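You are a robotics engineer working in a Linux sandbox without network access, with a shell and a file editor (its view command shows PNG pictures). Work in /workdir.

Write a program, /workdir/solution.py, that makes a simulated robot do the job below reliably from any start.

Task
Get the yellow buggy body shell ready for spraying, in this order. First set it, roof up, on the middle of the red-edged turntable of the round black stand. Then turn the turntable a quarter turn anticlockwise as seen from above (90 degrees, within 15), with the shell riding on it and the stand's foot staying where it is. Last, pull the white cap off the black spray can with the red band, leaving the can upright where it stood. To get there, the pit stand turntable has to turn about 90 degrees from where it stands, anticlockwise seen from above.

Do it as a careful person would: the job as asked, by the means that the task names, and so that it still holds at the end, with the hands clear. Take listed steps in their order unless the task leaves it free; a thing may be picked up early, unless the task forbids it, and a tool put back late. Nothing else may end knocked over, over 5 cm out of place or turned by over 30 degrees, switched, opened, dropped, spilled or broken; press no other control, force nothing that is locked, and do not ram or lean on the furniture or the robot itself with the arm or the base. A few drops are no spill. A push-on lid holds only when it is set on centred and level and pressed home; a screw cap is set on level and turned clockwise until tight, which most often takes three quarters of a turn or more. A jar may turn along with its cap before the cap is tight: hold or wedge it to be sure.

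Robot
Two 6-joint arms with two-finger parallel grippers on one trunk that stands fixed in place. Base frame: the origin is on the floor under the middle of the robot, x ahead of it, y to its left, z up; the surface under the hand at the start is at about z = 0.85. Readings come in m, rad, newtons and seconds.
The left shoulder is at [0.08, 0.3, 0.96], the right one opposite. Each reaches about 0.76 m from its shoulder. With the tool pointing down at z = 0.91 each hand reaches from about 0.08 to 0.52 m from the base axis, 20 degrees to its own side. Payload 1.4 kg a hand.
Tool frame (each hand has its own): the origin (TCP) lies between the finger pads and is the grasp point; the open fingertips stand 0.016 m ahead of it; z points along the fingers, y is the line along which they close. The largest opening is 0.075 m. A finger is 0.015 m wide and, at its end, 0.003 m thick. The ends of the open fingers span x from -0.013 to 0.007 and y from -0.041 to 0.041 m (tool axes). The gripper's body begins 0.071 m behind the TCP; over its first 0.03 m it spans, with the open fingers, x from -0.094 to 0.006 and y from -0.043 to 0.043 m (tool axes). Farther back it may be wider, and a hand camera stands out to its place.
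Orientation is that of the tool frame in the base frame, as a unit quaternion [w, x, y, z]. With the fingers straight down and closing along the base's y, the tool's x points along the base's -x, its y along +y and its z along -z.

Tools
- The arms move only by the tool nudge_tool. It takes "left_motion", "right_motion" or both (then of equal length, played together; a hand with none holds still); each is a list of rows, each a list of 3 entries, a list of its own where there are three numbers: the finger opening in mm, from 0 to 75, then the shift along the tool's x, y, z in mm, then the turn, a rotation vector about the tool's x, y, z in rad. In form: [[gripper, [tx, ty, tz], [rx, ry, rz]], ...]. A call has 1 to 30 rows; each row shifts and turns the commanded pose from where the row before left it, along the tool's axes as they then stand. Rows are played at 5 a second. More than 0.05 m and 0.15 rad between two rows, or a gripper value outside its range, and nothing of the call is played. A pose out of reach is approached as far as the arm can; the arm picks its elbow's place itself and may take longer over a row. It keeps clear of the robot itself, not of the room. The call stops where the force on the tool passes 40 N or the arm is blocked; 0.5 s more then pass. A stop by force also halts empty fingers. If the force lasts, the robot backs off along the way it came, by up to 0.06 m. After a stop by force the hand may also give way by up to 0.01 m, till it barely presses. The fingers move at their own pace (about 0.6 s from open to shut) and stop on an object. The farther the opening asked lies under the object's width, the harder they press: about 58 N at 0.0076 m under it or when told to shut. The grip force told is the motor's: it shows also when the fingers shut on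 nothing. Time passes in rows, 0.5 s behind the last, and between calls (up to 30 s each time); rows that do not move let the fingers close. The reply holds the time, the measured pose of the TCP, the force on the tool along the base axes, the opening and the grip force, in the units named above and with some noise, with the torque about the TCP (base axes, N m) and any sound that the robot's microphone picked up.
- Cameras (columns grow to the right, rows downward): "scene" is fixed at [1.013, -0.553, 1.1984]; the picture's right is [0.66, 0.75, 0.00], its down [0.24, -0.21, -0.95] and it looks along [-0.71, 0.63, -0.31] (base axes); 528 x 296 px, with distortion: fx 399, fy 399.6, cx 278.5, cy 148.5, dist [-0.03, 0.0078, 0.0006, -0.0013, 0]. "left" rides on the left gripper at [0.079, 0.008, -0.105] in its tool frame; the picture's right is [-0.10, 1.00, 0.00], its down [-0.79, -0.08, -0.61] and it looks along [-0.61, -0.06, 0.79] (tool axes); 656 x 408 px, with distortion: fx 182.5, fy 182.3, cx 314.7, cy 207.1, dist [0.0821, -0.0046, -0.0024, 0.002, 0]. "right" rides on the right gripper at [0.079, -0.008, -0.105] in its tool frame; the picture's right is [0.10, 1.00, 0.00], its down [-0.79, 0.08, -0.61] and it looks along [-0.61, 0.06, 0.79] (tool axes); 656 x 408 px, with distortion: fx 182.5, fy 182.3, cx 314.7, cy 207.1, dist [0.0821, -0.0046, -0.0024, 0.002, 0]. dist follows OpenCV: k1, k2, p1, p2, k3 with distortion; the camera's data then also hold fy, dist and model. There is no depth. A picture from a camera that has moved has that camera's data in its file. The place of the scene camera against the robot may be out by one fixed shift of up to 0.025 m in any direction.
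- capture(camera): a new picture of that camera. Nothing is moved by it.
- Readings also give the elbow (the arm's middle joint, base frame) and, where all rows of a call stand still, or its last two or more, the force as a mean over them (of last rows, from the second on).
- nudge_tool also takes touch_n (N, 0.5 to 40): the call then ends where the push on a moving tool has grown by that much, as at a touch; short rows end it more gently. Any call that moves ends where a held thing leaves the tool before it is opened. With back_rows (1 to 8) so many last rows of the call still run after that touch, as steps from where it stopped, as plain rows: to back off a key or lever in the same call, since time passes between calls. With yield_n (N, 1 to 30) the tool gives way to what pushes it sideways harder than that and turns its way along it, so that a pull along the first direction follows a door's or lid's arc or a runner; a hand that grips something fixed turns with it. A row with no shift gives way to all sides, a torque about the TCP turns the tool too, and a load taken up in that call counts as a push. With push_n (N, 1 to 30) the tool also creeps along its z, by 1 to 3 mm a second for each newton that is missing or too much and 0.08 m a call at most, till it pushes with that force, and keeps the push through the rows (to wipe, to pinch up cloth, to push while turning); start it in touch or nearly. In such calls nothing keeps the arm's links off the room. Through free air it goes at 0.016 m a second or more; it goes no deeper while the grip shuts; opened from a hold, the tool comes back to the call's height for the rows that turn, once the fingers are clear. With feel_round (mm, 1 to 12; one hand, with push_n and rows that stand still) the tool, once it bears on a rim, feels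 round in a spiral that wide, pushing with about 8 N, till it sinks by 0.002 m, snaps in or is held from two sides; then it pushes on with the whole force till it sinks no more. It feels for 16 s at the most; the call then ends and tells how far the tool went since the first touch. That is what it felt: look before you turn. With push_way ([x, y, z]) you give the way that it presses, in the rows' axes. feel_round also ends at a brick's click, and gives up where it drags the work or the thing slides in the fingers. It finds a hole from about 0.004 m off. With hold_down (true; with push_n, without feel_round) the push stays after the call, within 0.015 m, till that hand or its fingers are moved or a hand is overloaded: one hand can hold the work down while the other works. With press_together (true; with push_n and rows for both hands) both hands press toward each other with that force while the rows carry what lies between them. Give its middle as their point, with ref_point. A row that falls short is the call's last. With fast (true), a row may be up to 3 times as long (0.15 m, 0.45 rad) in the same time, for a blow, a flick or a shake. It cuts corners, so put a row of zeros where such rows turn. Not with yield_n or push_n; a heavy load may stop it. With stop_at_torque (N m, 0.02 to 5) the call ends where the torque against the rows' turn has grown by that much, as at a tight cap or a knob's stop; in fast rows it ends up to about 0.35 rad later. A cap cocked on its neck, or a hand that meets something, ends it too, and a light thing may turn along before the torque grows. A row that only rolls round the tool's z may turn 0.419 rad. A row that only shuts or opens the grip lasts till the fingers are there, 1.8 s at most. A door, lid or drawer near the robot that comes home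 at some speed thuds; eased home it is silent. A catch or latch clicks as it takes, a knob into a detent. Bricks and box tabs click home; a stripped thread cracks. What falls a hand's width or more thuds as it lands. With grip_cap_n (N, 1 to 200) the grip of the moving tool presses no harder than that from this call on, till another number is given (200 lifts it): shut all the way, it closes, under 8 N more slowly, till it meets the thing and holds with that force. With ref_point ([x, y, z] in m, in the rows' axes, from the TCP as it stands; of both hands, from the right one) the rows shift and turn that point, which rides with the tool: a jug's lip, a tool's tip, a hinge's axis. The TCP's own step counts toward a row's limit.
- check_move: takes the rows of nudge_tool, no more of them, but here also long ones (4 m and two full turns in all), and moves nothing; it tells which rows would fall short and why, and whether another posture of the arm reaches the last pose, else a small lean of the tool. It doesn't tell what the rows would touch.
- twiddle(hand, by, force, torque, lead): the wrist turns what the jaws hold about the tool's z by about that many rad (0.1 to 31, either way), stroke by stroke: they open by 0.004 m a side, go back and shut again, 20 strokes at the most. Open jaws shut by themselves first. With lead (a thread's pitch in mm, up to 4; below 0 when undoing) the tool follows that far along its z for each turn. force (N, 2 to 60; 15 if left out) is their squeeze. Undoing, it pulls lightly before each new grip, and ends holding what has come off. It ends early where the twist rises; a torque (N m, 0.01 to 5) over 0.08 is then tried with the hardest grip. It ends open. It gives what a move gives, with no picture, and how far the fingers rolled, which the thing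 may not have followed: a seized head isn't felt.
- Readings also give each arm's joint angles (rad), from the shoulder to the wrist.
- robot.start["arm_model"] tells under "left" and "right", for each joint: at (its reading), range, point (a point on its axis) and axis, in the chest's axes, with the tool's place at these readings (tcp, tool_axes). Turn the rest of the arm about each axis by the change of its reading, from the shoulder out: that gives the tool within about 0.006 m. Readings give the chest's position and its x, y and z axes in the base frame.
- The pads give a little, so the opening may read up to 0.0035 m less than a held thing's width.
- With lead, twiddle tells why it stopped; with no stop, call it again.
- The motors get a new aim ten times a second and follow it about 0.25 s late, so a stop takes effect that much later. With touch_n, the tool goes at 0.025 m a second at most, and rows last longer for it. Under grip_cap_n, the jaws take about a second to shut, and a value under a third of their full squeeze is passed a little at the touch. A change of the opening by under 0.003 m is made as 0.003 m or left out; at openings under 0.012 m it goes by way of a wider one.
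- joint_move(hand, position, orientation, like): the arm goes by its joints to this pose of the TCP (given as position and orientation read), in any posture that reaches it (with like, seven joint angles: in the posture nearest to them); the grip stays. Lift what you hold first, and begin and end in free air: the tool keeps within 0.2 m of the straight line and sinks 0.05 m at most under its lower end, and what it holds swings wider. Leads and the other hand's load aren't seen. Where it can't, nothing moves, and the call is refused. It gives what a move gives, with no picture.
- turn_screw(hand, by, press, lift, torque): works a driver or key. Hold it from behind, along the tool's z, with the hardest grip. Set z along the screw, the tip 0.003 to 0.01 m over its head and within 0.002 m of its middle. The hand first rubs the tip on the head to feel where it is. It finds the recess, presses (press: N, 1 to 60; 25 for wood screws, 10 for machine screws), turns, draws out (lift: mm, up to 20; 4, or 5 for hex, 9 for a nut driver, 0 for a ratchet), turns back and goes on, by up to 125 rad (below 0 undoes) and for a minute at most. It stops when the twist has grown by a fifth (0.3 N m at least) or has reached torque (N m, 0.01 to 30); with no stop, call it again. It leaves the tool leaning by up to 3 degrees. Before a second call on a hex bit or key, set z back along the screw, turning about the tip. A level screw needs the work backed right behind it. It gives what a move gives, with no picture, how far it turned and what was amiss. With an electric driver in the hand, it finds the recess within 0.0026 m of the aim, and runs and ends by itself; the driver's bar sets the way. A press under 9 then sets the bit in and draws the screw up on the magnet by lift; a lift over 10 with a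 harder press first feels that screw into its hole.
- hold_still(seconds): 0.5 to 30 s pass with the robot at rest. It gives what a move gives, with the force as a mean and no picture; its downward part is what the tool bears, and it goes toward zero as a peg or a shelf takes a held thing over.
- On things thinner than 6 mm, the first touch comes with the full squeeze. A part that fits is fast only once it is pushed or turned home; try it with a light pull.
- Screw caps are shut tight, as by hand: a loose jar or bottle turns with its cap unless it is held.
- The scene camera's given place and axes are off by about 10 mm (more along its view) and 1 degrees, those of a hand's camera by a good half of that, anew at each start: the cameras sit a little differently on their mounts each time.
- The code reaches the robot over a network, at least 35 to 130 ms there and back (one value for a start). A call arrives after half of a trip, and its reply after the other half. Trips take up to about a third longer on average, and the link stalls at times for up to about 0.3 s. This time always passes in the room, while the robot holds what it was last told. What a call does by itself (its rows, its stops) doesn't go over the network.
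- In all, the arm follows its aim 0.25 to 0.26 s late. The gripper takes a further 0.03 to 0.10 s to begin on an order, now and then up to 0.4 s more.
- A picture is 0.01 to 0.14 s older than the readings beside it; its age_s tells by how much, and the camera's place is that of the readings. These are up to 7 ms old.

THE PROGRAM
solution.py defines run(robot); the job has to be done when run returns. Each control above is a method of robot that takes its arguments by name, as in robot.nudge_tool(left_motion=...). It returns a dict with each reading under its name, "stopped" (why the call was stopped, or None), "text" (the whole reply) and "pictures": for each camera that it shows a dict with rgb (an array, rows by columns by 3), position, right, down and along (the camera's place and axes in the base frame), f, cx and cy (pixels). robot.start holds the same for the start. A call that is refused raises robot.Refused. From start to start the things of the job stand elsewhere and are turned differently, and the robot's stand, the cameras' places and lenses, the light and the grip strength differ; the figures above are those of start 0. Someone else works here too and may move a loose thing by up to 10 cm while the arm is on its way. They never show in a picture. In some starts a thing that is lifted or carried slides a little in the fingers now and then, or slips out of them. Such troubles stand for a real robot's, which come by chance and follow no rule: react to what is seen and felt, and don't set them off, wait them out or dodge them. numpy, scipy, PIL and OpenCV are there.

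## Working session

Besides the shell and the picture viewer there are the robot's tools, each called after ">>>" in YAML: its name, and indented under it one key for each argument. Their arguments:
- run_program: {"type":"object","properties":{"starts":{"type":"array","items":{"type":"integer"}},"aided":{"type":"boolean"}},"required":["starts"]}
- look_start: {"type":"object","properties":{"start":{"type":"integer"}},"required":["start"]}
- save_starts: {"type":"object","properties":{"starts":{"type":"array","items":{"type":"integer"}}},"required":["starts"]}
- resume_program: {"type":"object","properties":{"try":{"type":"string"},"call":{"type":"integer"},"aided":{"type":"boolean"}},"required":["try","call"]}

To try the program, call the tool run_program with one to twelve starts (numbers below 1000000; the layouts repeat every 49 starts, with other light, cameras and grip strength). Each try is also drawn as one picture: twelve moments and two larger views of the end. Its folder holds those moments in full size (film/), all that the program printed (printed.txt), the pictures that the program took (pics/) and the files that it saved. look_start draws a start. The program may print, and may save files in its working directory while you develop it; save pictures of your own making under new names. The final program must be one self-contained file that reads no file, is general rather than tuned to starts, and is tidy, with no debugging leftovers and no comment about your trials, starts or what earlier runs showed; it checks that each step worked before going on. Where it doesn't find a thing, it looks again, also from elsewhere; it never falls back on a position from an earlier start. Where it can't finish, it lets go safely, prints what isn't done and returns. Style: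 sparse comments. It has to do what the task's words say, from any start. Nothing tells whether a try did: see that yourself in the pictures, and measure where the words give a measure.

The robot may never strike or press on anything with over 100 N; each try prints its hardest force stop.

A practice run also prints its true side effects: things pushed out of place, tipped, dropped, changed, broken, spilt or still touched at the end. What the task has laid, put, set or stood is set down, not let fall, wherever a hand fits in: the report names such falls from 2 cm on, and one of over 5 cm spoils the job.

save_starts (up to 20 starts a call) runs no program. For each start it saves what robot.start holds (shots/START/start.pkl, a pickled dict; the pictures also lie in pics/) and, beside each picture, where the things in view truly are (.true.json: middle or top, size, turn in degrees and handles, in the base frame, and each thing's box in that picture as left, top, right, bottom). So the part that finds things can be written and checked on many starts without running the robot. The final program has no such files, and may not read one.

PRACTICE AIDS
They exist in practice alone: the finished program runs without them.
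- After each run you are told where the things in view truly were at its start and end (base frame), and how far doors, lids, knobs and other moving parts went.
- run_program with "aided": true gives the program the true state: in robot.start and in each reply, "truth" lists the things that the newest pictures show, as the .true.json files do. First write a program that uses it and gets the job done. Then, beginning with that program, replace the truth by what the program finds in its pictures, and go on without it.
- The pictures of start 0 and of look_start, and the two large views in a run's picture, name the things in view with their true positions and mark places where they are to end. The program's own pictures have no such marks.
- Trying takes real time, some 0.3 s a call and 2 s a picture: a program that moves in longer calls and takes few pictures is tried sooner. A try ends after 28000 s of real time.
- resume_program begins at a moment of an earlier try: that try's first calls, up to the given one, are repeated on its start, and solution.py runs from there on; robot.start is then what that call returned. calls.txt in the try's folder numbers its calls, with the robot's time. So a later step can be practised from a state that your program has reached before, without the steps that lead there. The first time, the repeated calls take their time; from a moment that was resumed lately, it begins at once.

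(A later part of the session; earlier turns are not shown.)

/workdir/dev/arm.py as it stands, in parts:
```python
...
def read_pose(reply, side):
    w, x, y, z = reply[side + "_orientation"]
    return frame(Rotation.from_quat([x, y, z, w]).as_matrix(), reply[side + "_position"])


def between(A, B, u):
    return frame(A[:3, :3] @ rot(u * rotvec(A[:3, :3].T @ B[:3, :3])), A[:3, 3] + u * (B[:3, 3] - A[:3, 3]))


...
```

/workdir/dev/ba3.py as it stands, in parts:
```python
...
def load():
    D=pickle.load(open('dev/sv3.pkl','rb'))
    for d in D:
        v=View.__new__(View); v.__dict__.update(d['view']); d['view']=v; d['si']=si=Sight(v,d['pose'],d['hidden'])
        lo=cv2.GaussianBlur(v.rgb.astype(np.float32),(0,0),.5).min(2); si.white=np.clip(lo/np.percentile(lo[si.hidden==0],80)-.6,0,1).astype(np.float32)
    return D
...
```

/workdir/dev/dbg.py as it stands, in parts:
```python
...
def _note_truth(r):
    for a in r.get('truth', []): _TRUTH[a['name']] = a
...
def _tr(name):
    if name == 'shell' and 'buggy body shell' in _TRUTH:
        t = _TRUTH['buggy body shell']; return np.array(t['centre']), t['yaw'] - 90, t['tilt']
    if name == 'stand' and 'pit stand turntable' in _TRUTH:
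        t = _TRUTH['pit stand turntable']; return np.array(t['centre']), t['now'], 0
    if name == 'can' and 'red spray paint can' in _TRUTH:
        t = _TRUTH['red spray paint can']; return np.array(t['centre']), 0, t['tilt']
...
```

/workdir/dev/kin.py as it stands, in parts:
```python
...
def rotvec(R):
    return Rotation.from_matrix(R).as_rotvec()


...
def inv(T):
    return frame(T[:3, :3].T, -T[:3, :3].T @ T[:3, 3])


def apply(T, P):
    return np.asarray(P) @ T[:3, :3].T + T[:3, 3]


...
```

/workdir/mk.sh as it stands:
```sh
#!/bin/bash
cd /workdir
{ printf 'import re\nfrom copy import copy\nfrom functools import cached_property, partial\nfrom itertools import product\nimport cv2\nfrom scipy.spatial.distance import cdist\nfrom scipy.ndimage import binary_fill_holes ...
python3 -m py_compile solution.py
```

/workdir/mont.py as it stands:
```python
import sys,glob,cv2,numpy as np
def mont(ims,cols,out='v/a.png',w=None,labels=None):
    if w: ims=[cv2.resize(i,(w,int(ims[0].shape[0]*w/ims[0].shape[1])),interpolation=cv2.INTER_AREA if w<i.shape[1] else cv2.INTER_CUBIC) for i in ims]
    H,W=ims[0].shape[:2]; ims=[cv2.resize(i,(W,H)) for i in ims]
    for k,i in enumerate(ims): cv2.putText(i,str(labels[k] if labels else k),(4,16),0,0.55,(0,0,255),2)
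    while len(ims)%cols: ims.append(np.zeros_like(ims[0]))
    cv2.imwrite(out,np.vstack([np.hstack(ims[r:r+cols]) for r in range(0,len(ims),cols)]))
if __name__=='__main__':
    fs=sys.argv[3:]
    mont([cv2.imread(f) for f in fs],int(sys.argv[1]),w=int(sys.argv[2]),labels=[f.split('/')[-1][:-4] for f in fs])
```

```bash
cd /workdir; cat > dev/probe11.py <<'E'
def run(robot):
    latest = dict(robot.start)
    class R: pass
    def tr():
        _note_truth(robot.capture(camera='scene')); t = _tr('shell'); return t
    def rep(tag, r):
        T = read_pose(r, 'right'); t = tr()
        print(tag, 't', r['time_s'], 'op', r['right_opening'], 'grip', r['right_finger_force'], 'shell in hand', (1000 * apply(inv(T), t[0])).round(1), 'yaw', t[1], 'tilt', t[2], r['stopped'] or '')
        return T
    T = rep('start', robot.start)
    def move(d, n):
        global_ = T[:3, :3].T @ np.array(d) * 1000 / n
        return robot.nudge_tool(right_motion=[[0.0, global_.tolist(), [0, 0, 0]]] * n)
    for k in range(4):
        T = rep('up', move([0, 0, 0.015], 2))
    for k in range(6):
        T = rep('still', robot.hold_still(seconds=1.5))
    for k in range(6):
        T = rep('side', move([0, 0.04 * (-1) ** k, 0], 2))
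E
./mk.sh job probe11
```

```text
(no output)
```

>>> resume_program:
  try: "038_start146"
  call: 44
  aided: true

```text
start 146: the program ran to its end; ended at 115 s after 33 calls; force stops 0; side effects: shell is still touched; picture: runs/039_start146/film.png
truly, at the start (base frame, m): buggy body shell middle [0.596, -0.289, 0.872], turned 175.0 degrees; pit stand top top [0.57, -0.05, 0.902], turned -90.0 degrees; pit stand turntable middle [0.57, -0.05, 0.897], turned to -0.0 degrees (shut 0.0, open 360.0); red spray paint can middle [0.502, 0.197, 0.939], turned -58.0 degrees; lid middle [0.502, 0.197, 1.023], turned -58.0 degrees; pit stand middle [0.57, -0.05, 0.871], turned -90.0 degrees; kitchen scale tare button middle [0.704, 0.185, 0.869], slid to -0.0 (shut 0.0, open 0.002); ribbed front wheel middle [0.738, -0.352, 0.877], turned -3.0 degrees; front suspension arm middle [0.736, -0.386, 0.875], turned to -0.1 degrees (shut -2.0, open 11.0); front suspension arm middle [0.738, -0.463, 0.875], turned to -0.1 degrees (shut -2.0, open 11.0); steering bellcrank middle [0.764, -0.414, 0.872], turned to -0.0 degrees (shut -25.0, open 25.0); steering bellcrank middle [0.765, -0.434, 0.872], turned to -0.0 degrees (shut -25.0, open 25.0); tie rod middle [0.755, -0.468, 0.877], slid to -0.0 (shut -0.007, open 0.007); ribbed front wheel middle [0.74, -0.5, 0.877], turned 0.0 degrees; servo tester switch middle [0.772, -0.161, 0.868], slid to 0.0 (shut 0.0, open 0.008); pliers middle [0.688, 0.008, 0.858], turned -84.0 degrees
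truly, at the end (base frame, m): buggy body shell middle [0.581, -0.328, 0.922], turned 100.0 degrees; pit stand top top [0.57, -0.05, 0.902], turned -90.0 degrees; pit stand turntable middle [0.57, -0.05, 0.897], turned to -0.0 degrees (shut 0.0, open 360.0); red spray paint can middle [0.502, 0.197, 0.939], turned -58.0 degrees; ribbed front wheel middle [0.738, -0.352, 0.877], turned -3.0 degrees; front suspension arm middle [0.736, -0.386, 0.875], turned to -0.1 degrees (shut -2.0, open 11.0); lid middle [0.502, 0.197, 1.023], turned -58.0 degrees; pit stand middle [0.57, -0.05, 0.871], turned -90.0 degrees; steering bellcrank middle [0.764, -0.414, 0.872], turned to -0.0 degrees (shut -25.0, open 25.0); front suspension arm middle [0.738, -0.463, 0.875], turned to -0.1 degrees (shut -2.0, open 11.0); steering bellcrank middle [0.765, -0.434, 0.872], turned to -0.0 degrees (shut -25.0, open 25.0); tie rod middle [0.755, -0.468, 0.877], slid to -0.0 (shut -0.007, open 0.007); steering knuckle middle [0.74, -0.49, 0.877], turned to -0.0 degrees (shut -25.0, open 25.0); ribbed front wheel middle [0.74, -0.5, 0.877], turned 0.0 degrees; servo lead middle [0.813, -0.384, 0.872]; servo tester switch middle [0.772, -0.161, 0.868], slid to 0.0 (shut 0.0, open 0.008)
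truly, parts that move: pit stand turntable turns from 0 (shut) to 360 (open) degrees: -0 at the start, -0 to -0 on the way, -0 at the end; kitchen scale tare button slides from 0 (shut) to 2 (open) mm: -0 at the start, -0 to -0 on the way, -0 at the end; front suspension arm turns from -2 (shut) to 11 (open) degrees: -0.1 at the start, -0.1 to -0.1 on the way, -0.1 at the end; front suspension arm turns from -2 (shut) to 11 (open) degrees: -0.1 at the start, -0.1 to -0.1 on the way, -0.1 at the end; steering bellcrank turns from -25 (shut) to 25 (open) degrees: -0 at the start, -0 to -0 on the way, -0 at the end; steering bellcrank turns from -25 (shut) to 25 (open) degrees: -0 at the start, -0 to -0 on the way, -0 at the end; tie rod slides from -7 (shut) to 7 (open) mm: -0 at the start, -0 to -0 on the way, -0 at the end; servo tester switch slides from 0 (shut) to 8 (open) mm: 0 at the start, 0 to 0 on the way, 0 at the end
start t 91.3 op 0.0437 grip 11.0 shell in hand [16.1  2.4 23.4] yaw 11.0 tilt 0 
up t 92.4 op 0.0435 grip 10.7 shell in hand [17.5  1.8 24. ] yaw 11.0 tilt 1 
up t 93.4 op 0.0437 grip 11.3 shell in hand [17.   2.4 24.7] yaw 11.0 tilt 1 
up t 94.5 op 0.0437 grip 10.5 shell in hand [16.7  2.4 23.8] yaw 11.0 tilt 1 
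up t 95.6 op 0.0435 grip 11.0 shell in hand [16.7  2.6 24.5] yaw 11.0 tilt 1 
still t 97.7 op 0.0435 grip 10.4 shell in hand [17.1  2.7 24.7] yaw 11.0 tilt 1 
still t 99.9 op 0.0435 grip 11.2 shell in hand [16.8  2.7 24.1] yaw 11.0 tilt 1 
still t 102.0 op 0.0435 grip 10.8 shell in hand [17.1  2.8 24.1] yaw 11.0 tilt 0 
still t 104.2 op 0.0435 grip 10.7 shell in hand [17.3  2.9 24.2] yaw 11.0 tilt 0 
still t 106.3 op 0.0435 grip 10.6 shell in hand [16.7  2.5 23.6] yaw 11.0 tilt 0 
still t 108.5 op 0.0435 grip 10.7 shell in hand [16.9  2.7 23.6] yaw 11.0 tilt 0 
side t 109.7 op 0.0435 grip 10.6 shell in hand [18.2 -0.3 24.3] yaw 11.0 tilt 0 
side t 110.8 op 0.0435 grip 10.5 shell in hand [16.4  2.6 23.6] yaw 10.0 tilt 0 
side t 111.8 op 0.0435 grip 10.8 shell in hand [17.5  0.3 23.2] yaw 11.0 tilt 0 
side t 112.9 op 0.0435 grip 11.1 shell in hand [16.2  3.3 24.1] yaw 10.0 tilt 1 
side t 114.0 op 0.0435 grip 11.0 shell in hand [17.2 -0.4 23.3] yaw 11.0 tilt 0 
side t 115.1 op 0.0435 grip 10.4 shell in hand [17.   3.5 23.8] yaw 10.0 tilt 0
```

```bash
cd /workdir; python3 - <<'E'
import pickle
d=pickle.load(open('runs/038_start146/dump_1.pkl','rb'))
print(d['latest']['text'])
print(d['right']['shift'], d['right']['offsets'])
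E
```

```text
time_s: 97.5
left_position: [0.4405, 0.031, 0.9803]
left_orientation: [0.461, 0.265, 0.833, -0.152]
left_force: [-0.5, 0.7, -0.9]
left_torque: [0.01, -0.02, 0.04]
left_opening: 0.075
left_finger_force: 0.1
left_joint angles: [0.611, 0.096, 0.0, 2.03, 0.002, 1.557, 0.002]
left_elbow: [0.097, 0.274, 1.223]
right_position: [0.568, -0.0519, 0.9813]
right_orientation: [0.432, -0.388, 0.796, 0.172]
right_force: [1.9, -0.6, 1.2]
right_torque: [-0.02, 0.06, 0.05]
right_opening: 0.0267
right_finger_force: 0.0
right_joint angles: [0.372, 0.527, 0.0, 1.408, 0.291, 1.196, -0.351]
right_elbow: [0.2019, -0.2451, 1.188]
right joints allow a turn about the tool's z of: [2.443, -1.745]
chest position: [0.0, -0.0, 0.9599]
chest axes: [[1.0, 0.0, 0.0], [0.0, 1.0, 0.0], [0.0, 0.0, 1.0]]
stopped in row 15 (right hand): the held thing left the tool; the commanded pose is now the measured one
[ 0.0103111  -0.00250456  0.00035906] [-0.00331068  0.00919433  0.          0.0006905   0.04342036 -0.01302747
  0.03319442]
```

```bash
cd /workdir; cat > dev/probe11.py <<'E'
def run(robot):
    def tr():
        _note_truth(robot.capture(camera='scene')); t = _tr('shell'); return t
    def rep(tag, r):
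        T = read_pose(r, 'right'); t = tr()
        print(tag, 't', r['time_s'], 'p', T[:3, 3].round(3), 'op', r['right_opening'], 'grip', r['right_finger_force'], 'shell in hand', (1000 * apply(inv(T), t[0])).round(1), 'yaw', t[1], 'tilt', t[2], (r['stopped'] or '')[:60])
        return T
    T = rep('start', robot.start)
    G = read_pose({'right_orientation': [0.432, -0.388, 0.796, 0.172], 'right_position': [0.568, -0.0519, 0.9813]}, 'right')
    poses = [between(T, G, u) for u in np.linspace(0, 1, 31)]
    rows = [[0.0, (1000 * (inv(A) @ B)[:3, 3]).tolist(), rotvec((inv(A) @ B)[:3, :3]).tolist()] for A, B in zip(poses, poses[1:])]
    for k in range(10):
        r = robot.nudge_tool(right_motion=rows[3 * k:3 * k + 3]); rep('move', r)
        if r['stopped']: break
E
./mk.sh job probe11
```

```text
(no output)
```

>>> resume_program:
  try: "038_start146"
  call: 45
  aided: true

```text
start 146: the program ran to its end; ended at 106 s after 21 calls; force stops 0; side effects: shell is still touched; picture: runs/040_start146/film.png
truly, at the start (base frame, m): buggy body shell middle [0.596, -0.289, 0.872], turned 175.0 degrees; pit stand top top [0.57, -0.05, 0.902], turned -90.0 degrees; pit stand turntable middle [0.57, -0.05, 0.897], turned to -0.0 degrees (shut 0.0, open 360.0); red spray paint can middle [0.502, 0.197, 0.939], turned -58.0 degrees; lid middle [0.502, 0.197, 1.023], turned -58.0 degrees; pit stand middle [0.57, -0.05, 0.871], turned -90.0 degrees; kitchen scale tare button middle [0.704, 0.185, 0.869], slid to -0.0 (shut 0.0, open 0.002); ribbed front wheel middle [0.738, -0.352, 0.877], turned -3.0 degrees; front suspension arm middle [0.736, -0.386, 0.875], turned to -0.1 degrees (shut -2.0, open 11.0); front suspension arm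 middle [0.738, -0.463, 0.875], turned to -0.1 degrees (shut -2.0, open 11.0); steering bellcrank middle [0.764, -0.414, 0.872], turned to -0.0 degrees (shut -25.0, open 25.0); steering bellcrank middle [0.765, -0.434, 0.872], turned to -0.0 degrees (shut -25.0, open 25.0); tie rod middle [0.755, -0.468, 0.877], slid to -0.0 (shut -0.007, open 0.007); ribbed front wheel middle [0.74, -0.5, 0.877], turned 0.0 degrees; servo tester switch middle [0.772, -0.161, 0.868], slid to 0.0 (shut 0.0, open 0.008); pliers middle [0.688, 0.008, 0.858], turned -84.0 degrees
truly, at the end (base frame, m): buggy body shell middle [0.576, -0.055, 0.964], turned 138.0 degrees; pit stand top top [0.57, -0.05, 0.902], turned -90.0 degrees; pit stand turntable middle [0.57, -0.05, 0.897], turned to -0.0 degrees (shut 0.0, open 360.0); red spray paint can middle [0.502, 0.197, 0.939], turned -58.0 degrees; pit stand middle [0.57, -0.05, 0.871], turned -90.0 degrees; pliers middle [0.688, 0.008, 0.858], turned -84.0 degrees; lid middle [0.502, 0.197, 1.023], turned -58.0 degrees; servo tester switch middle [0.772, -0.161, 0.868], slid to 0.0 (shut 0.0, open 0.008); servo tester knob middle [0.789, -0.165, 0.872], turned to -0.0 degrees (shut -70.0, open 70.0); servo tester middle [0.79, -0.165, 0.86], turned -90.0 degrees; kitchen scale tare button middle [0.704, 0.185, 0.869], slid to -0.0 (shut 0.0, open 0.002); ribbed front wheel middle [0.738, -0.352, 0.877], turned -3.0 degrees; front suspension arm middle [0.736, -0.386, 0.875], turned to -0.1 degrees (shut -2.0, open 11.0); kitchen scale middle [0.79, 0.24, 0.859], turned -90.0 degrees; steering bellcrank middle [0.764, -0.414, 0.872], turned to -0.0 degrees (shut -25.0, open 25.0); servo lead middle [0.813, -0.384, 0.872]
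truly, parts that move: pit stand turntable turns from 0 (shut) to 360 (open) degrees: -0 at the start, -0 to -0 on the way, -0 at the end; kitchen scale tare button slides from 0 (shut) to 2 (open) mm: -0 at the start, -0 to -0 on the way, -0 at the end; front suspension arm turns from -2 (shut) to 11 (open) degrees: -0.1 at the start, -0.1 to -0.1 on the way, -0.1 at the end; front suspension arm turns from -2 (shut) to 11 (open) degrees: -0.1 at the start, -0.1 to -0.1 on the way, -0.1 at the end; steering bellcrank turns from -25 (shut) to 25 (open) degrees: -0 at the start, -0 to -0 on the way, -0 at the end; steering bellcrank turns from -25 (shut) to 25 (open) degrees: -0 at the start, -0 to -0 on the way, -0 at the end; tie rod slides from -7 (shut) to 7 (open) mm: -0 at the start, -0 to -0 on the way, -0 at the end; servo tester switch slides from 0 (shut) to 8 (open) mm: 0 at the start, 0 to 0 on the way, 0 at the end
start t 93.3 p [ 0.575 -0.335  0.963] op 0.0437 grip 11.1 shell in hand [16.5  1.9 23.8] yaw 11.0 tilt 1 
move t 94.5 p [ 0.575 -0.31   0.967] op 0.0435 grip 11.0 shell in hand [17.3 -0.5 23.2] yaw 14.0 tilt 1 
move t 95.8 p [ 0.575 -0.282  0.969] op 0.0435 grip 10.6 shell in hand [17.2 -0.3 23.2] yaw 18.0 tilt 0 
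move t 97.1 p [ 0.572 -0.253  0.969] op 0.0435 grip 10.1 shell in hand [17.9 -1.4 23.1] yaw 21.0 tilt 0 
move t 98.3 p [ 0.572 -0.224  0.975] op 0.0435 grip 10.5 shell in hand [18.  -1.5 23. ] yaw 25.0 tilt 1 
move t 99.6 p [ 0.57  -0.194  0.982] op 0.0435 grip 10.6 shell in hand [17.7 -1.5 21.3] yaw 29.0 tilt 2 
move t 100.9 p [ 0.571 -0.166  0.984] op 0.0435 grip 10.3 shell in hand [19.1 -3.  21.3] yaw 33.0 tilt 2 
move t 102.1 p [ 0.57  -0.139  0.985] op 0.0435 grip 10.5 shell in hand [19.2 -3.1 20.6] yaw 36.0 tilt 2 
move t 103.4 p [ 0.57  -0.11   0.987] op 0.0435 grip 10.6 shell in hand [19.4 -3.  19.9] yaw 40.0 tilt 2 
move t 104.7 p [ 0.568 -0.081  0.99 ] op 0.0435 grip 10.5 shell in hand [20.2 -4.3 19.8] yaw 45.0 tilt 2 
move t 105.9 p [ 0.568 -0.055  0.992] op 0.0435 grip 10.8 shell in hand [20.4 -4.1 19.8] yaw 48.0 tilt 2
```

```bash
cd /workdir; sed -n 110,335p dev/things.py; cat dev/edges.py; cat dev/bench.py
```

```text
            patch = binary_fill_holes(cv2.morphologyEx(patch.astype(np.uint8), cv2.MORPH_CLOSE, disc))
            if patch.sum() > 120:
                yield patch & shown


def silhouette(view, parts, P, C):
    """Those of the points P that lie on the outline of the parts, their pixels and outward normals, and the parts' mask."""
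    mask = paint(view, parts, C, zoom=2)
    rims = cv2.findContours(mask, cv2.RETR_EXTERNAL, cv2.CHAIN_APPROX_NONE)[0]
    rim = np.concatenate([c[::8, 0] for c in rims] + [np.zeros((1, 2), int)])
    soft = cv2.GaussianBlur(mask.astype(np.float32), (0, 0), 3)
    n = -np.column_stack([g[rim[:, 1], rim[:, 0]] for g in np.gradient(soft)[::-1]])
    n /= np.linalg.norm(n, axis=1, keepdims=True) + 1e-9
    px = view.project(P, C)
    k = cKDTree(px).query((rim + 0.5) / 2 - 0.5, 5)[1]
    k = k[np.arange(len(k)), (px[k] * n[:, None]).sum(-1).argmax(1)]
    return P[k], px[k], n, cv2.dilate(mask[::2, ::2], np.ones((5, 5)))


def shell_edges(sight, S, span):
    """Points of the shell's hull, marks and wing at pose S, and where the picture has their edges."""
    view, C = sight.view, inv(S) @ sight.pose
    *hull, hull_mask = silhouette(view, HULL, SKIN.reshape(-1, 3), C)
    *wing, wing_mask = silhouette(view, WING, WING_RIMS, C)
    W, along, middle, facing = MARKS
    px, look = view.project(W, C), C[:3, 3] - W
    n = (view.project(W + 0.01 * along, C) - px)[:, ::-1] * [1, -1]
    n *= np.sign(((view.project(middle, C) - px) * n).sum(1))[:, None] / (np.linalg.norm(n, axis=1, keepdims=True) + 1e-9)
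    kinds = [(*hull, sight.yellow, 0.8, (hull[0][:, 0] > -0.07) & (sample(wing_mask, hull[1]) == 0)),
             (W, px, n, sight.yellow, 0.8, ((look * facing).sum(1) > 0.4 * np.linalg.norm(look, axis=1)) & (sample(wing_mask, px) == 0)),
             (*wing, sight.white, 0, (sample(hull_mask, wing[1]) == 0) | (C[0, 3] < -0.07))]
    found = []
    for P, px, n, image, bleed, use in kinds:
        use = use & sight.shows(px, 5)
        if use.any():
            d, height = find_edges(image, px[use], n[use], span, 1.0)
            found.append((P[use], px[use] + n[use] * (d[:, None] - bleed), n[use], np.clip(height / 0.5, 0, 1) ** 2))
    return [np.concatenate(a) for a in zip(*found)]


def fit_shell(sight, S, spans=(8, 5, 4, 3), sigma=(0.01, 0.01, 0.0015, 0.008, 0.008, 0.1)):
    """Refines a pose of the shell; also gives the share of its edges that the picture bears out."""
    x = np.zeros(6)
    for span in spans:
        edges = shell_edges(sight, nudge(S, x), span)
        if not edges:
            return S, 0.0
        P, goal, n, w = edges
        x, r = fit_step(lambda x: sight.project(apply(nudge(S, x), P)), x, goal, n, w / 2, sigma, 0.4 * span)
    return nudge(S, x), ((abs(r) < 2) & (w > 0.2)).sum() / max(len(r), 30)


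def track_shell(sight, S, **options):
    """The same where the pose at hand may be many pixels out."""
    return max((fit_shell(sight, S @ frame(p=[d, 0, 0]), (14, 9, 6, 4, 3), **options) for d in (-0.006, 0, 0.006)), key=lambda t: t[1])


def tail_offset(sight, S, side):
    """How far toward this side the picture has the end of the shell's tail from where the pose S has it."""
    way, rim = -np.sign(S[:3, 0] @ side), apply(S, SKIN[0, :, ::24].reshape(-1, 3))
    to = rim - sight.pose[:3, 3]
    P = rim[(way * to @ side / np.linalg.norm(to, axis=1)).argmax()] + np.outer([0.002, 0.004, 0.006], UP) + 0.003 * way * side
    px, n = sight.normals(P, way * side)
    return way * np.median(find_edges(sight.yellow, px, n, 10, 1.0)[0]) * 0.001 / np.linalg.norm(sight.project(P + 0.001 * side) - px, axis=1).mean()


def climb(score, x, steps, halvings):
    x, steps = np.array(x, float), np.array(steps, float)
    best = score(x)
    for _ in range(halvings):
        for _ in range(8):
            start = best
            for move in np.vstack([np.diag(steps), -np.diag(steps)]):
                s = score(x + move)
                if s > best:
                    best, x = s, x + move
            if best == start:
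                break
        steps /= 2
    return best, x


def lying(x, z):
    return frame(rotz(x[2]), [x[0], x[1], z])


def find_shell(sight, z):
    """Score and pose of the shell lying roof up at height z (x toward its nose, origin under its middle); the pose may be None."""
    best = (1.2, None)
    for patch in yellow_patches(sight):
        c = np.median(sight.view.on_plane(np.argwhere(patch)[::5, ::-1], z + 0.018, sight.pose), axis=0)
        if best[0] > 1.6 or not (0.15 < c[0] < 0.9 and abs(c[1]) < 0.7):
            continue
        score = lambda x: shell_overlap(sight, lying(x, z), patch[::2, ::2])
        starts = [[c[0], c[1], a] for a in np.arange(12) * np.pi / 6]
        for _, x in sorted((climb(score, x, [0.012, 0.012, 0.26], 1) for x in starts), key=lambda t: -t[0])[:4]:
            overlap, x = climb(score, x, [0.006, 0.006, 0.1], 3)
            if overlap > 0.55:
                S, share = fit_shell(sight, lying(x, z))
                if sight.shows(sight.project(apply(S, SKIN[0, :, ::24]))).mean() > 0.6:
                    best = max(best, (overlap + share, S), key=lambda t: t[0])
    return best


PLATE, PLATE_Z = np.array([0.055, 0.0385]), (0.0442, 0.0482)
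PAD, PAD_Z = np.array([0.052, 0.035]), 0.052
FOOT_RADIUS, FOOT_Z = 0.062, 0.007
SIDES = np.array([[1, 0], [0, 1], [-1, 0], [0, -1]])


def rectangle(half, z, places=np.linspace(-0.9, 0.9, 9)):
    """Points round a level rectangle, their outward directions and the directions of its sides."""
    u = np.asarray(places)[None, :, None]
    run = SIDES[:, ::-1] * [-1, 1]
    lift = lambda a: np.column_stack([a.reshape(-1, 2), np.zeros(4 * u.size)])
    return lift((SIDES[:, None] + u * run[:, None]) * half) + UP * z, lift(SIDES[:, None] + 0 * u), lift(run[:, None] + 0 * u)


def circle(radius, z, count=48):
    a = np.arange(count) * 2 * np.pi / count
    out = np.column_stack([np.cos(a), np.sin(a), 0 * a])
    return out * radius + UP * z, out, np.cross(UP, out)


def edge_set(sight, T, shape, toward=None):
    """Pixels of a model edge and its normals in the picture, signed by a direction of the model."""
    P, out, run = shape
    px, t = sight.normals(apply(T, P), run @ T[:3, :3].T)
    n = t[:, ::-1] * [1, -1]
    way = sight.normals(apply(T, P), (out if toward is None else toward + 0 * out) @ T[:3, :3].T)[1]
    return px, n * np.sign((n * way).sum(1))[:, None]


def facing(sight, T, shape):
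    look = apply(inv(T), sight.pose[:3, 3]) - shape[0]
    return (look * shape[1]).sum(1) / np.linalg.norm(look[:, :2], axis=1)


def fit_edges(sight, T, features, sigma, spans):
    """Fits a model given as features(T, span) -> [(shape, toward, search, which points)]; tells which points hold."""
    x = np.zeros(6)
    for span in spans:
        found = []
        for k, (shape, toward, search, use) in enumerate(features(nudge(T, x), span)):
            px, n = edge_set(sight, nudge(T, x), shape, toward)
            use = use & sight.shows(px)
            if use.any():
                d, clear = search(px[use], n[use], span)
                found.append((shape[0][use], px[use] + n[use] * d[:, None], n[use], np.clip(clear, 0, 1) ** 2, np.full(use.sum(), k)))
        if not found:
            return T, np.zeros(0, bool), np.zeros(0, int)
        P, goal, n, w, kind = (np.concatenate(a) for a in zip(*found))
        x, r = fit_step(lambda x: sight.project(apply(nudge(T, x), P)), x, goal, n, w / 2, sigma, 0.4 * span)
    return nudge(T, x), (abs(r) < 1.5) & (w > 0.15), kind


def fit_stand(sight, T, spans=(5, 4, 3, 3), turn=1e-4):
    """Refines the stand's place; counts the points borne out, and due, on its red edge and on its foot."""
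    low, high, pad = rectangle(PLATE, PLATE_Z[0]), rectangle(PAD, PLATE_Z[1]), rectangle(PAD, PAD_Z)
    foot, crown = circle(FOOT_RADIUS, 0), circle(FOOT_RADIUS, FOOT_Z)
    red, dark = partial(find_edges, sight.red / 0.4), partial(find_edges, -sight.gray / 0.8)

    def features(T, span):
        near = facing(sight, T, low) > 0.15
        plate = paint(sight.view, [np.vstack([rectangle(PLATE + 0.006, z)[0] for z in (PLATE_Z[0], PAD_Z)])], inv(T) @ sight.pose)
        free = lambda shape: sample(plate, sight.project(apply(T, shape[0]))) == 0
        return [(low, None, red, near), (high, UP, red, near), (foot, None, dark, (facing(sight, T, foot) > 0.1) & free(foot)),
                (crown, UP, dark, (facing(sight, T, crown) > 0.3) & free(crown)), (pad, None, dark, facing(sight, T, pad) < -0.15)]

    T, good, kind = fit_edges(sight, T, features, (0.01, 0.01, 0.001, 0.005, 0.005, turn), spans)
    return T, np.array([[good[m].sum(), m.sum()] for m in (kind < 2, kind == 2)])


def fit_plate(sight, T, turns=(-0.15, 0, 0.15)):
    """Refines the turn of the turntable by laying its red rim over the picture; also gives the match and the pixels it rests on."""
    around = sight.project(apply(T, np.vstack([circle(0.075, z, 24)[0] for z in (0.035, 0.06)])))
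    (x0, y0), (x1, y1) = (np.clip(a, 0, sight.view.size).astype(int) for a in (around.min(0), around.max(0) + 1))
    shown = sight.hidden[y0:y1, x0:x1] == 0
    if shown.sum() < 50:
        return T, 0.0, 0.0
    r, g, b = sight.view.rgb[y0:y1, x0:x1].astype(np.float32).transpose(2, 0, 1)
    seen = np.maximum(np.minimum(r - g - np.median(r - g), r - b - np.median(r - b)), 0) * shown
    seen = np.minimum(seen, np.percentile(seen, 99))
    boxes = [np.vstack([rectangle(half, z, [1])[0] for z in span]) for half, span in ((PLATE, PLATE_Z), (PAD, (PLATE_Z[1], PAD_Z)))]

    def rim(x):
        mask = np.zeros(4 * np.array(seen.shape), np.uint8)
        for box, value in zip(boxes, (255, 0)):
            px = sight.project(apply(shifted(T, x[:3]) @ frame(rotz(x[3])), box))
            cv2.fillConvexPoly(mask, cv2.convexHull(((px - [x0, y0] + 0.375) * 64).astype(np.int32)), value, shift=4)
        return cv2.GaussianBlur(cv2.resize(mask, seen.shape[::-1], interpolation=cv2.INTER_AREA) / np.float32(255), (0, 0), 0.7) * shown

    def score(x):
        drawn = rim(x)
        return (drawn * seen).sum() / np.sqrt((drawn ** 2).sum() * (seen ** 2).sum() + 1e-6) - ((x[:3] / [0.017, 0.017, 0.009]) ** 2).sum()

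    match, x = max((climb(score, [0, 0, 0, a], [0.002, 0.002, 0.001, 0.08], 3) for a in turns), key=lambda t: t[0])
    return T @ frame(rotz(x[3])), match, rim(x).sum()


def plan_view(sight, image, z, x, y):
    X, Y = np.meshgrid(x, y, indexing="ij")
    return sample(image * (sight.hidden == 0), sight.project(np.dstack([X, Y, np.full_like(X, z)])))


def peaks(score, count, gap):
    score = score.copy()
    for _ in range(count):
        i, j = np.unravel_index(score.argmax(), score.shape)
        yield i, j
        score[max(0, i - gap):i + gap, max(0, j - gap):j + gap] = -np.inf


def stand_score(sight, T, counts):
    def redness(shape, use=True):
        px = sight.project(apply(T, shape[0]))
        return sample(sight.red, px[sight.shows(px) & use]).sum() / max(np.sum(sight.shows(px) & use), 1)

    beyond = rectangle(PLATE, np.mean(PLATE_Z), [-1.3, -1.18, 1.18, 1.3])
    stray = redness(beyond, facing(sight, T, beyond) > 0.15) + sum(redness(rectangle(PAD * k, PAD_Z)) for k in (0.3, 0.55, 0.8))
    return (counts[:, 0] / np.maximum(counts[:, 1], [24, 14])).sum() - 1.5 * stray


def find_stand(sight):
    """Pose of the stand (x along its bare turntable, origin under its middle), or None."""
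    res = 0.002
def nudge(T, x):
    return frame(rot(x[3:6]) @ T[:3, :3], T[:3, 3] + x[:3])


def slopes(image, px, normal, span, soft):
    t = np.arange(-span - 2, span + 2.01, 0.5)
    tangent = normal[:, ::-1] * [1, -1]
    line = px[:, None] + normal[:, None] * t[:, None]
    profile = sum(sample(image, line + s * tangent[:, None]) for s in (-1, 0, 1)) / 3
    return t[3:-3], -gaussian_filter1d(profile, 2 * soft, axis=1, order=1)[:, 3:-3] * 5 * soft


def crests(t, drop, span):
    i = 1 + np.argmax((drop * (1 - 0.4 * (t / span) ** 2))[:, 1:-1], axis=1)
    a, b, c = (drop[np.arange(len(drop)), i + k] for k in (-1, 0, 1))
    return t[i] + 0.25 * np.clip((a - c) / np.minimum(a - 2 * b + c, -1e-9), -1, 1), b


def find_edges(image, px, normal, span, soft=0.8):
    """Along each outward normal: offset (px) and height of the clearest drop of the image."""
    return crests(*slopes(image, px, normal, span, soft), span)


def find_line(image, px, normal, span):
    """The same for one straight edge of any colours through all the points."""
    t, drop = slopes(image, px, normal, span, 0.8)
    return crests(t, np.tile(abs(np.median(drop, axis=0)).mean(-1), (len(px), 1)), span)


def fit_step(pixels, x, goal, normal, weight, sigma, scale):
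    """Robust Gauss-Newton: the parameters, near 0 by sigma, that bring pixels(x) onto the edges at goal."""
    across = lambda x: ((pixels(x) - goal) * normal).sum(1)
    r = across(x)
    J = np.column_stack([(across(x + e * 1e-5) - r) / 1e-5 for e in np.eye(len(x))])
    prior = np.diag(1 / np.asarray(sigma) ** 2)
    step = np.zeros(len(x))
    for _ in range(6):
        w = weight / (1 + ((r + J @ step) / scale) ** 2) ** 2 / scale ** 2
        step = -np.linalg.solve((J.T * w) @ J + prior, (J.T * w) @ r + prior @ x)
    return x + step, r + J @ step
WALL_SPACE, SILL_SPACE, SILL_Z = 0.21, 0.14, 1.07
CAP_HEIGHT = CAP_Z[1] - CAP_Z[0]
WING_POINTS = np.array(list(product(np.linspace(-0.1035, -0.077, 5), np.linspace(-0.0435, 0.0435, 15), (0.026, 0.035, 0.043))))
SHELL_TREE = cKDTree(np.vstack([SKIN.reshape(-1, 3), WING_POINTS]))
OUTLINES = {
    "shell": np.vstack([SKIN[0, ::3, ::24].reshape(-1, 3), SKIN[1, ::6, 12], WING_POINTS[WING_POINTS[:, 2] != 0.035][::3], *WING[1:]]),
    "stand": np.vstack([circle(FOOT_RADIUS, 0, 16)[0], rectangle(PLATE, PAD_Z, [-1, 0, 1])[0]]),
    "can": np.vstack([circle(CAN_RADIUS, z, 12)[0] for z in np.linspace(0, CAP_Z[1], 6)]),
    "cap": np.vstack([circle(CAN_RADIUS, z, 16)[0] for z in (0, CAP_HEIGHT)])}


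def beyond(*overshoots):
    """Signed distance from a solid, given how far points lie beyond each of its bounds."""
    d = np.array(overshoots)
    return np.sqrt((np.maximum(d, 0) ** 2).sum(0)) + np.minimum(d.max(0), 0)


def from_post(P, radius, top):
    return beyond(np.hypot(P[..., 0], P[..., 1]) - radius, P[..., 2] - top)


def from_plate(P):
    return beyond(abs(P[..., 0]) - PLATE[0], abs(P[..., 1]) - PLATE[1], abs(P[..., 2] - PAD_Z + 0.005) - 0.005)


def from_foot(P):
    return np.minimum(from_post(P, FOOT_RADIUS, 0.012), from_post(P, 0.022, PLATE_Z[0]))


def from_shell(P):
    d = beyond(abs(P[:, 0]) - 0.104, abs(P[:, 1]) - 0.05, abs(P[:, 2] - 0.023) - 0.023)
    near = d < 0.045
    d[near] = SHELL_TREE.query(P[near])[0]
    return d


SHAPES = {"shell": from_shell, "stand": lambda P: np.minimum(from_foot(P), from_plate(P)), "foot": from_foot,
          "can": partial(from_post, radius=CAN_RADIUS, top=CAP_Z[1]), "cap": partial(from_post, radius=CAN_RADIUS, top=CAP_HEIGHT)}


def outline(name, T):
    P = apply(T, OUTLINES[name])
    return np.column_stack([P, np.zeros(len(P))])


def ball_gap(A, B):
    return (cdist(A[:, :3], B[:, :3]) - A[:, 3:] - B[:, 3]).min()


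class Bench:
    """What is known of the bench: the poses of the things on it and where its mat lies bare."""

    def __init__(self):
        self.things, self.eyes = {}, {}
        self.bare = np.zeros(CELLS.shape[:2], bool)
        self.left_end = 0.3
        self.doubt, self.random = 0, np.random.default_rng(0)

    def whim(self):
        """A random cost that makes plans come out differently after a failure."""
        return self.doubt * self.random.random()

    def changed(self, **changes):
        """A bench like this one, with other poses for some things, or None to leave them out."""
        other = copy(self)
        other.things = {name: T for name, T in {**self.things, **changes}.items() if T is not None}
        return other

    def note(self, sight, keep=True):
        if sight.levelled:
            self.left_end = MAT_Y[sight.bare.any(0)].max(initial=self.left_end)
            self.bare |= keep & (sight.bare > 0)

    def footprint(self, name, margin, shadow=False):
        """Cells of the mat under a thing, with a margin; and those that it hid from the last look at it."""
        P = apply(self.things[name], OUTLINES[name])
        if shadow:
            eye = self.eyes[name]
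            P = np.vstack([P, P + (P - eye) * np.minimum((P[:, 2:] - TABLE) / np.maximum(eye[2] - P[:, 2:], 1e-3), 0.4)])
        mask = cv2.fillConvexPoly(np.zeros(self.bare.shape, np.uint8), cv2.convexHull(on_map(P).round().astype(np.int32)), 1)
        return cv2.distanceTransform(1 - mask, cv2.DIST_L2, 3) * CELL <= margin

    def free_depth(self, *lifted):
        """Gives a function for how deep points lie within free mat; the places of the lifted things count as free."""
        free = self.bare.copy()
        for name in lifted:
            free |= self.footprint(name, 0.016, shadow=name == "shell")
        for name in self.things.keys() - set(lifted):
            free &= ~self.footprint(name, 0)
        free = cv2.morphologyEx(free.astype(np.uint8), cv2.MORPH_CLOSE, np.ones((3, 3)))
        depth = cv2.distanceTransform(np.pad(free[1:-1, 1:-1], 1), cv2.DIST_L2, 3) * CELL
        return lambda P: sample(depth, on_map(P))

    def things_gap(self, balls, **changes):
        """Least distance of the balls from the things."""
        return min([(SHAPES[name](apply(inv(T), balls[:, :3])) - balls[:, 3]).min()
                    for name, T in self.changed(**changes).things.items()], default=1.0)

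    def gap(self, balls, **changes):
        """The same with the bench top, and with the wall and the window's sill beyond the bench's left end."""
        y, z = self.left_end - balls[:, 1], balls[:, 2]
        bounds = np.min([z - TABLE, y + WALL_SPACE, beyond(y + SILL_SPACE, SILL_Z - z)], axis=0)
        return min((bounds - balls[:, 3]).min(), self.things_gap(balls, **changes))
```

```bash
cd /workdir; cat dev/base.py; cat dev/cam.py; sed -n 335,360p dev/things.py
```

```text
import re,sys,pickle,json,glob,os,time
import numpy as np, cv2
from copy import copy
from functools import partial, cached_property
from itertools import product
from scipy.spatial.distance import cdist
from scipy.ndimage import gaussian_filter1d, binary_fill_holes
from scipy.spatial import cKDTree
sys.path.insert(0,'/workdir')
from mont import mont
for _f in ["kin","cam","weave","edges","hand","body","things","arm","bench","plan"]: exec(open(f'/workdir/dev/{_f}.py').read())
np.set_printoptions(precision=4,suppress=True,linewidth=200)
def start(i): return pickle.load(open(f'/workdir/shots/{i}/start.pkl','rb'))
def things(i):
    T={}
    for c in ['scene','left','right']:
        for t in json.load(open(f'/workdir/shots/{i}/pics/000_{c}.true.json'))['things']: T.setdefault(t['name'],t)
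    return T
def loadpic(f):
    d=json.load(open(f[:-4]+'.json')); d['rgb']=cv2.imread(f)[...,::-1].copy(); return d
def top(v,c,half=0.15,res=0.0005,z=0.85,pose=None):
    g=np.arange(-half,half,res); Y,X=np.meshgrid(c[1]-g,c[0]-g)
    return sample(v.rgb,v.project(np.dstack([X,Y,0*X+z]),pose))[...,::-1].copy()
def pose_of(r, side):
    w, x, y, z = r[side + "_orientation"]
    return frame(Rotation.from_quat([x, y, z, w]).as_matrix(), r[side + "_position"])
def nominal(side):
    s=1 if side=='left' else -1
    return frame(Rotation.from_matrix(np.array([[-0.098*s,-0.7872,-0.6088],[0.9952,-0.0775*s,-0.0605*s],[0,-0.6118,0.791]])).as_matrix(),[0.079,0.008*s,-0.105])
def things(i):
    T={}
    for c in ['scene','left','right']:
        for t in json.load(open(f'/workdir/shots/{i}/pics/000_{c}.true.json'))['things']: T.setdefault(t['name'],t)
    T.setdefault('pit stand',{'centre':T['pit stand top']['top']})
    return T
def overlay(v,sets,size=(520,400),pad=24,gamma=0.7,focus=None):
    q=np.vstack(sets) if focus is None else focus; q=q[v.inside(q,-30)]; c=(q.max(0)+q.min(0))/2; s=min(np.array(size)/(np.ptp(q,axis=0)+pad)); h=np.array(size)/2
    im=cv2.warpAffine((255*(v.rgb[...,::-1]/255.)**gamma).astype(np.uint8),np.array([[s,0,h[0]-s*c[0]],[0,s,h[1]-s*c[1]]]),size,flags=cv2.INTER_CUBIC)
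    for k,px in enumerate(sets):
        for u in (px-c)*s+h: cv2.circle(im,tuple(int(round(a)) for a in u),1,[(0,255,0),(255,255,0),(255,0,255),(0,255,255),(255,0,0)][k%5],-1)
    return im[::-1,::-1].copy()
class Fake:
    def __init__(s,i): s.start=start(i)
def world(i):
    r=Fake(i); latest=dict(r.start); L=Arm(r,'left',latest); R=Arm(r,'right',latest); L.other,R.other=R,L
    for A in (L,R): A.offsets=np.zeros(7); A.shift=np.zeros(3); A.clues=[]
    t=things(i); B=Bench(); st=t['pit stand']['centre']
    B.things['stand']=lying([*st[:2],0],TABLE); B.things['can']=lying([*t['red spray paint can']['centre'][:2],0],TABLE)
    B.things['shell']=lying([*t['buggy body shell']['centre'][:2],np.radians(t['buggy body shell']['yaw']-90)],TABLE); B.left_end=st[1]+.39
    X,Y=CELLS[...,0]-st[0],CELLS[...,1]-st[1]
    rect=lambda x0,x1,y0,y1:(X>x0)&(X<x1)&(Y>y0)&(Y<y1)
    B.bare=rect(-.175,.3,-.65,.39)&~rect(.135,1,-.5,-.27)&~rect(.09,.16,-.04,.15)&~rect(.13,1,.17,1)&~rect(.18,1,-.14,-.085)
    for n in B.things: B.eyes[n]=B.things[n][:3,3]+[-.18,0,.2]; B.bare&=~B.footprint(n,.006,True)
    for A in (L,R): A.latest[A.side+'_position']=[.33,A.kin.base[1],1.11]
    return B,L,R
def sights(run):
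    d=glob.glob(f'/workdir/runs/{run}*')[0]; Z=pickle.load(open(d+'/sights.pkl','rb'))
    fs=[f for f in sorted(glob.glob(d+'/pics/*.png')) if 'scene' not in f and not os.path.basename(f).startswith('000')]
    class L:
        def __len__(s): return len(Z)
        def __getitem__(s,k):
            z=Z[k]; v=View(loadpic(fs[k])); si=Sight(v,z['pose'],cv2.dilate(paint(v,hand_parts(z['opening']),z['mount']),np.ones((7,7))),z['levelled']); si.z=z; return si
    return L()
def whole(si,sets=(),gamma=0.75):
    im=(255*(si.view.rgb[...,::-1]/255.)**gamma).astype(np.uint8).copy()
    for k,px in enumerate(sets):
        for u in px: cv2.circle(im,tuple(int(round(a)) for a in u),1,[(0,255,0),(255,255,0),(255,0,255),(0,255,255),(255,0,0)][k%5],-1)
    return im[::-1,::-1].copy()
def true_pose(si,name):
    t=si.z['truth']
    if name=='shell': t=t['buggy body shell']; return lying([*t['centre'][:2],np.radians(t['yaw']-90)],t['centre'][2]-.022)
    if name=='can': t=t['red spray paint can']; return lying([*t['centre'][:2],0],t['centre'][2]-.089)
    t=t['pit stand turntable']; return lying([*t['centre'][:2],np.radians(t['now'])],TABLE)
def replay(run,i,upto=None):
    B,L,R=world(i); B.bare[:]=False; B.left_end=.3; Z=sights(run)
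    for k in range(upto or len(Z)):
        si=Z[k]; B.note(si,keep=si.z['side']=='right')
    return B,L,R
def barepic(B,extra=()):
    im=np.dstack([B.bare*120]*3).astype(np.uint8)
    for n,T in B.things.items(): im[...,2][B.footprint(n,0)]=255
    for P in extra:
        for p in P: cv2.circle(im,(int((p[1]-MAT_Y[0])/CELL),int((p[0]-MAT_X[0])/CELL)),1,(0,255,0),-1)
    return im[::-1,::-1].copy()
def restore(run,tag):
    d=glob.glob(f'/workdir/runs/{run}*')[0]; z=pickle.load(open(f'{d}/dump_{tag}.pkl','rb')); B,L,R=world(int(d.split('start')[1])%49)
    B.__dict__.update(z['bench']); L.latest.update(z['latest'])
    for A in (L,R): A.__dict__.update(z[A.side])
    return B,L,R,z
def load_item(o):
    run,k,f,z=o; v=View(loadpic(f)); si=Sight(v,z['pose'],cv2.dilate(paint(v,hand_parts(z['opening']),z['mount']),np.ones((7,7))),z['levelled']); si.z=z; return si
class View:
    """One picture with its lens; pose maps camera axes (right, down, along) into the base frame."""

    def __init__(self, pic):
        self.rgb = np.ascontiguousarray(pic["rgb"])
        self.gray = np.log(self.rgb.astype(np.float32).mean(2) + 8)
        self.f = np.array([pic["f"], pic.get("fy", pic["f"])])
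        self.c = np.array([pic["cx"], pic["cy"]])
        self.dist = np.array(pic.get("dist", np.zeros(5)), float)
        R = Rotation.from_matrix(np.column_stack([pic["right"], pic["down"], pic["along"]])).as_matrix()
        self.pose = frame(R, pic["position"])
        self.size = np.array(self.rgb.shape[1::-1])
        corners = np.array([[0, 0], [0, 1], [1, 0], [1, 1]]) * self.size
        self.limit = 1.1 * (self.normal(corners) ** 2).sum(-1).max()

    def _distort(self, x, y):
        k1, k2, p1, p2, k3 = self.dist
        r2 = x * x + y * y
        g = 1 + r2 * (k1 + r2 * (k2 + r2 * k3))
        return x * g + 2 * p1 * x * y + p2 * (r2 + 2 * x * x), y * g + p1 * (r2 + 2 * y * y) + 2 * p2 * x * y

    def normal(self, px):
        goal = (np.asarray(px, float) - self.c) / self.f
        n = goal.copy()
        for _ in range(25):
            n += 0.7 * (goal - np.stack(self._distort(n[..., 0], n[..., 1]), -1))
        return n

    def project(self, P, pose=None):
        """Pixels of points; those behind or far beside the camera land outside the picture."""
        C = apply(inv(self.pose if pose is None else pose), P)
        z = np.maximum(C[..., 2], 1e-4)
        x, y = C[..., 0] / z, C[..., 1] / z
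        shrink = np.sqrt(np.minimum(1, self.limit / (x * x + y * y + 1e-12)))
        return np.stack(self._distort(x * shrink, y * shrink), -1) * self.f + self.c

    def rays(self, px, pose=None):
        n = self.normal(px)
        return np.concatenate([n, np.ones_like(n[..., :1])], -1) @ (self.pose if pose is None else pose)[:3, :3].T

    def on_plane(self, px, z, pose=None):
        o = (self.pose if pose is None else pose)[:3, 3]
        d = self.rays(px, pose)
        return o + d * ((z - o[2]) / np.minimum(d[..., 2:], -1e-3))

    def inside(self, px, margin=2):
        return ((px >= margin) & (px <= self.size - 1 - margin)).all(-1)


def sample(image, px, border=0):
    px = np.asarray(px, np.float32)
    flat = px.reshape(-1, 2)
    pad = 256 - len(flat) % 256
    grid = np.concatenate([flat, np.zeros((pad, 2), np.float32)]).reshape(-1, 256, 2)
    out = cv2.remap(image, grid, None, cv2.INTER_LINEAR, borderMode=cv2.BORDER_CONSTANT, borderValue=border)
    return out.reshape((-1,) + image.shape[2:])[:len(flat)].reshape(px.shape[:-1] + image.shape[2:])
    res = 0.002
    x, y = np.arange(0.2, 0.9, res), np.arange(-0.45, 0.45, res)
    red = plan_view(sight, sight.red, TABLE + np.mean(PLATE_Z), x, y)
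    X, Y = np.meshgrid(*[np.arange(-40, 41) * res] * 2, indexing="ij")
    angles = np.arange(24) * np.pi / 24
    maps = []
    for a in angles:
        out = np.maximum(abs(X * np.cos(a) + Y * np.sin(a)) - PLATE[0], abs(Y * np.cos(a) - X * np.sin(a)) - PLATE[1])
        ring, beside = abs(out) < 0.003, (abs(out) > 0.009) & (out < 0.018)
        maps.append(cv2.filter2D(red, -1, (ring / ring.sum() - 1.5 * beside / beside.sum()).astype(np.float32), borderType=cv2.BORDER_CONSTANT))
    maps = np.array(maps)
    fits = []
    for i, j in peaks(maps.max(0), 10, 6):
        T = lying([x[i], y[j], angles[maps[:, i, j].argmax()]], TABLE)
        corner = np.sign(apply(inv(T), sight.pose[:3, 3])[:2])
        for guess in (T, T @ lying([*corner * (PLATE - PLATE[::-1]), np.pi / 2], 0)):
            fits.append(fit_stand(sight, guess, turn=0.1))
    best = (1.05, None)
    for T, _ in sorted(fits, key=lambda fit: -stand_score(sight, *fit))[:3]:
        T, match, _ = fit_plate(sight, T, np.add.outer([0, np.pi / 2], [-0.2, 0, 0.2]).ravel())
        T, counts = fit_stand(sight, T)
        if counts[1, 0] >= 8:
            best = max(best, (match + stand_score(sight, T, counts) / 2, T), key=lambda t: t[0])
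    return best[1]
```

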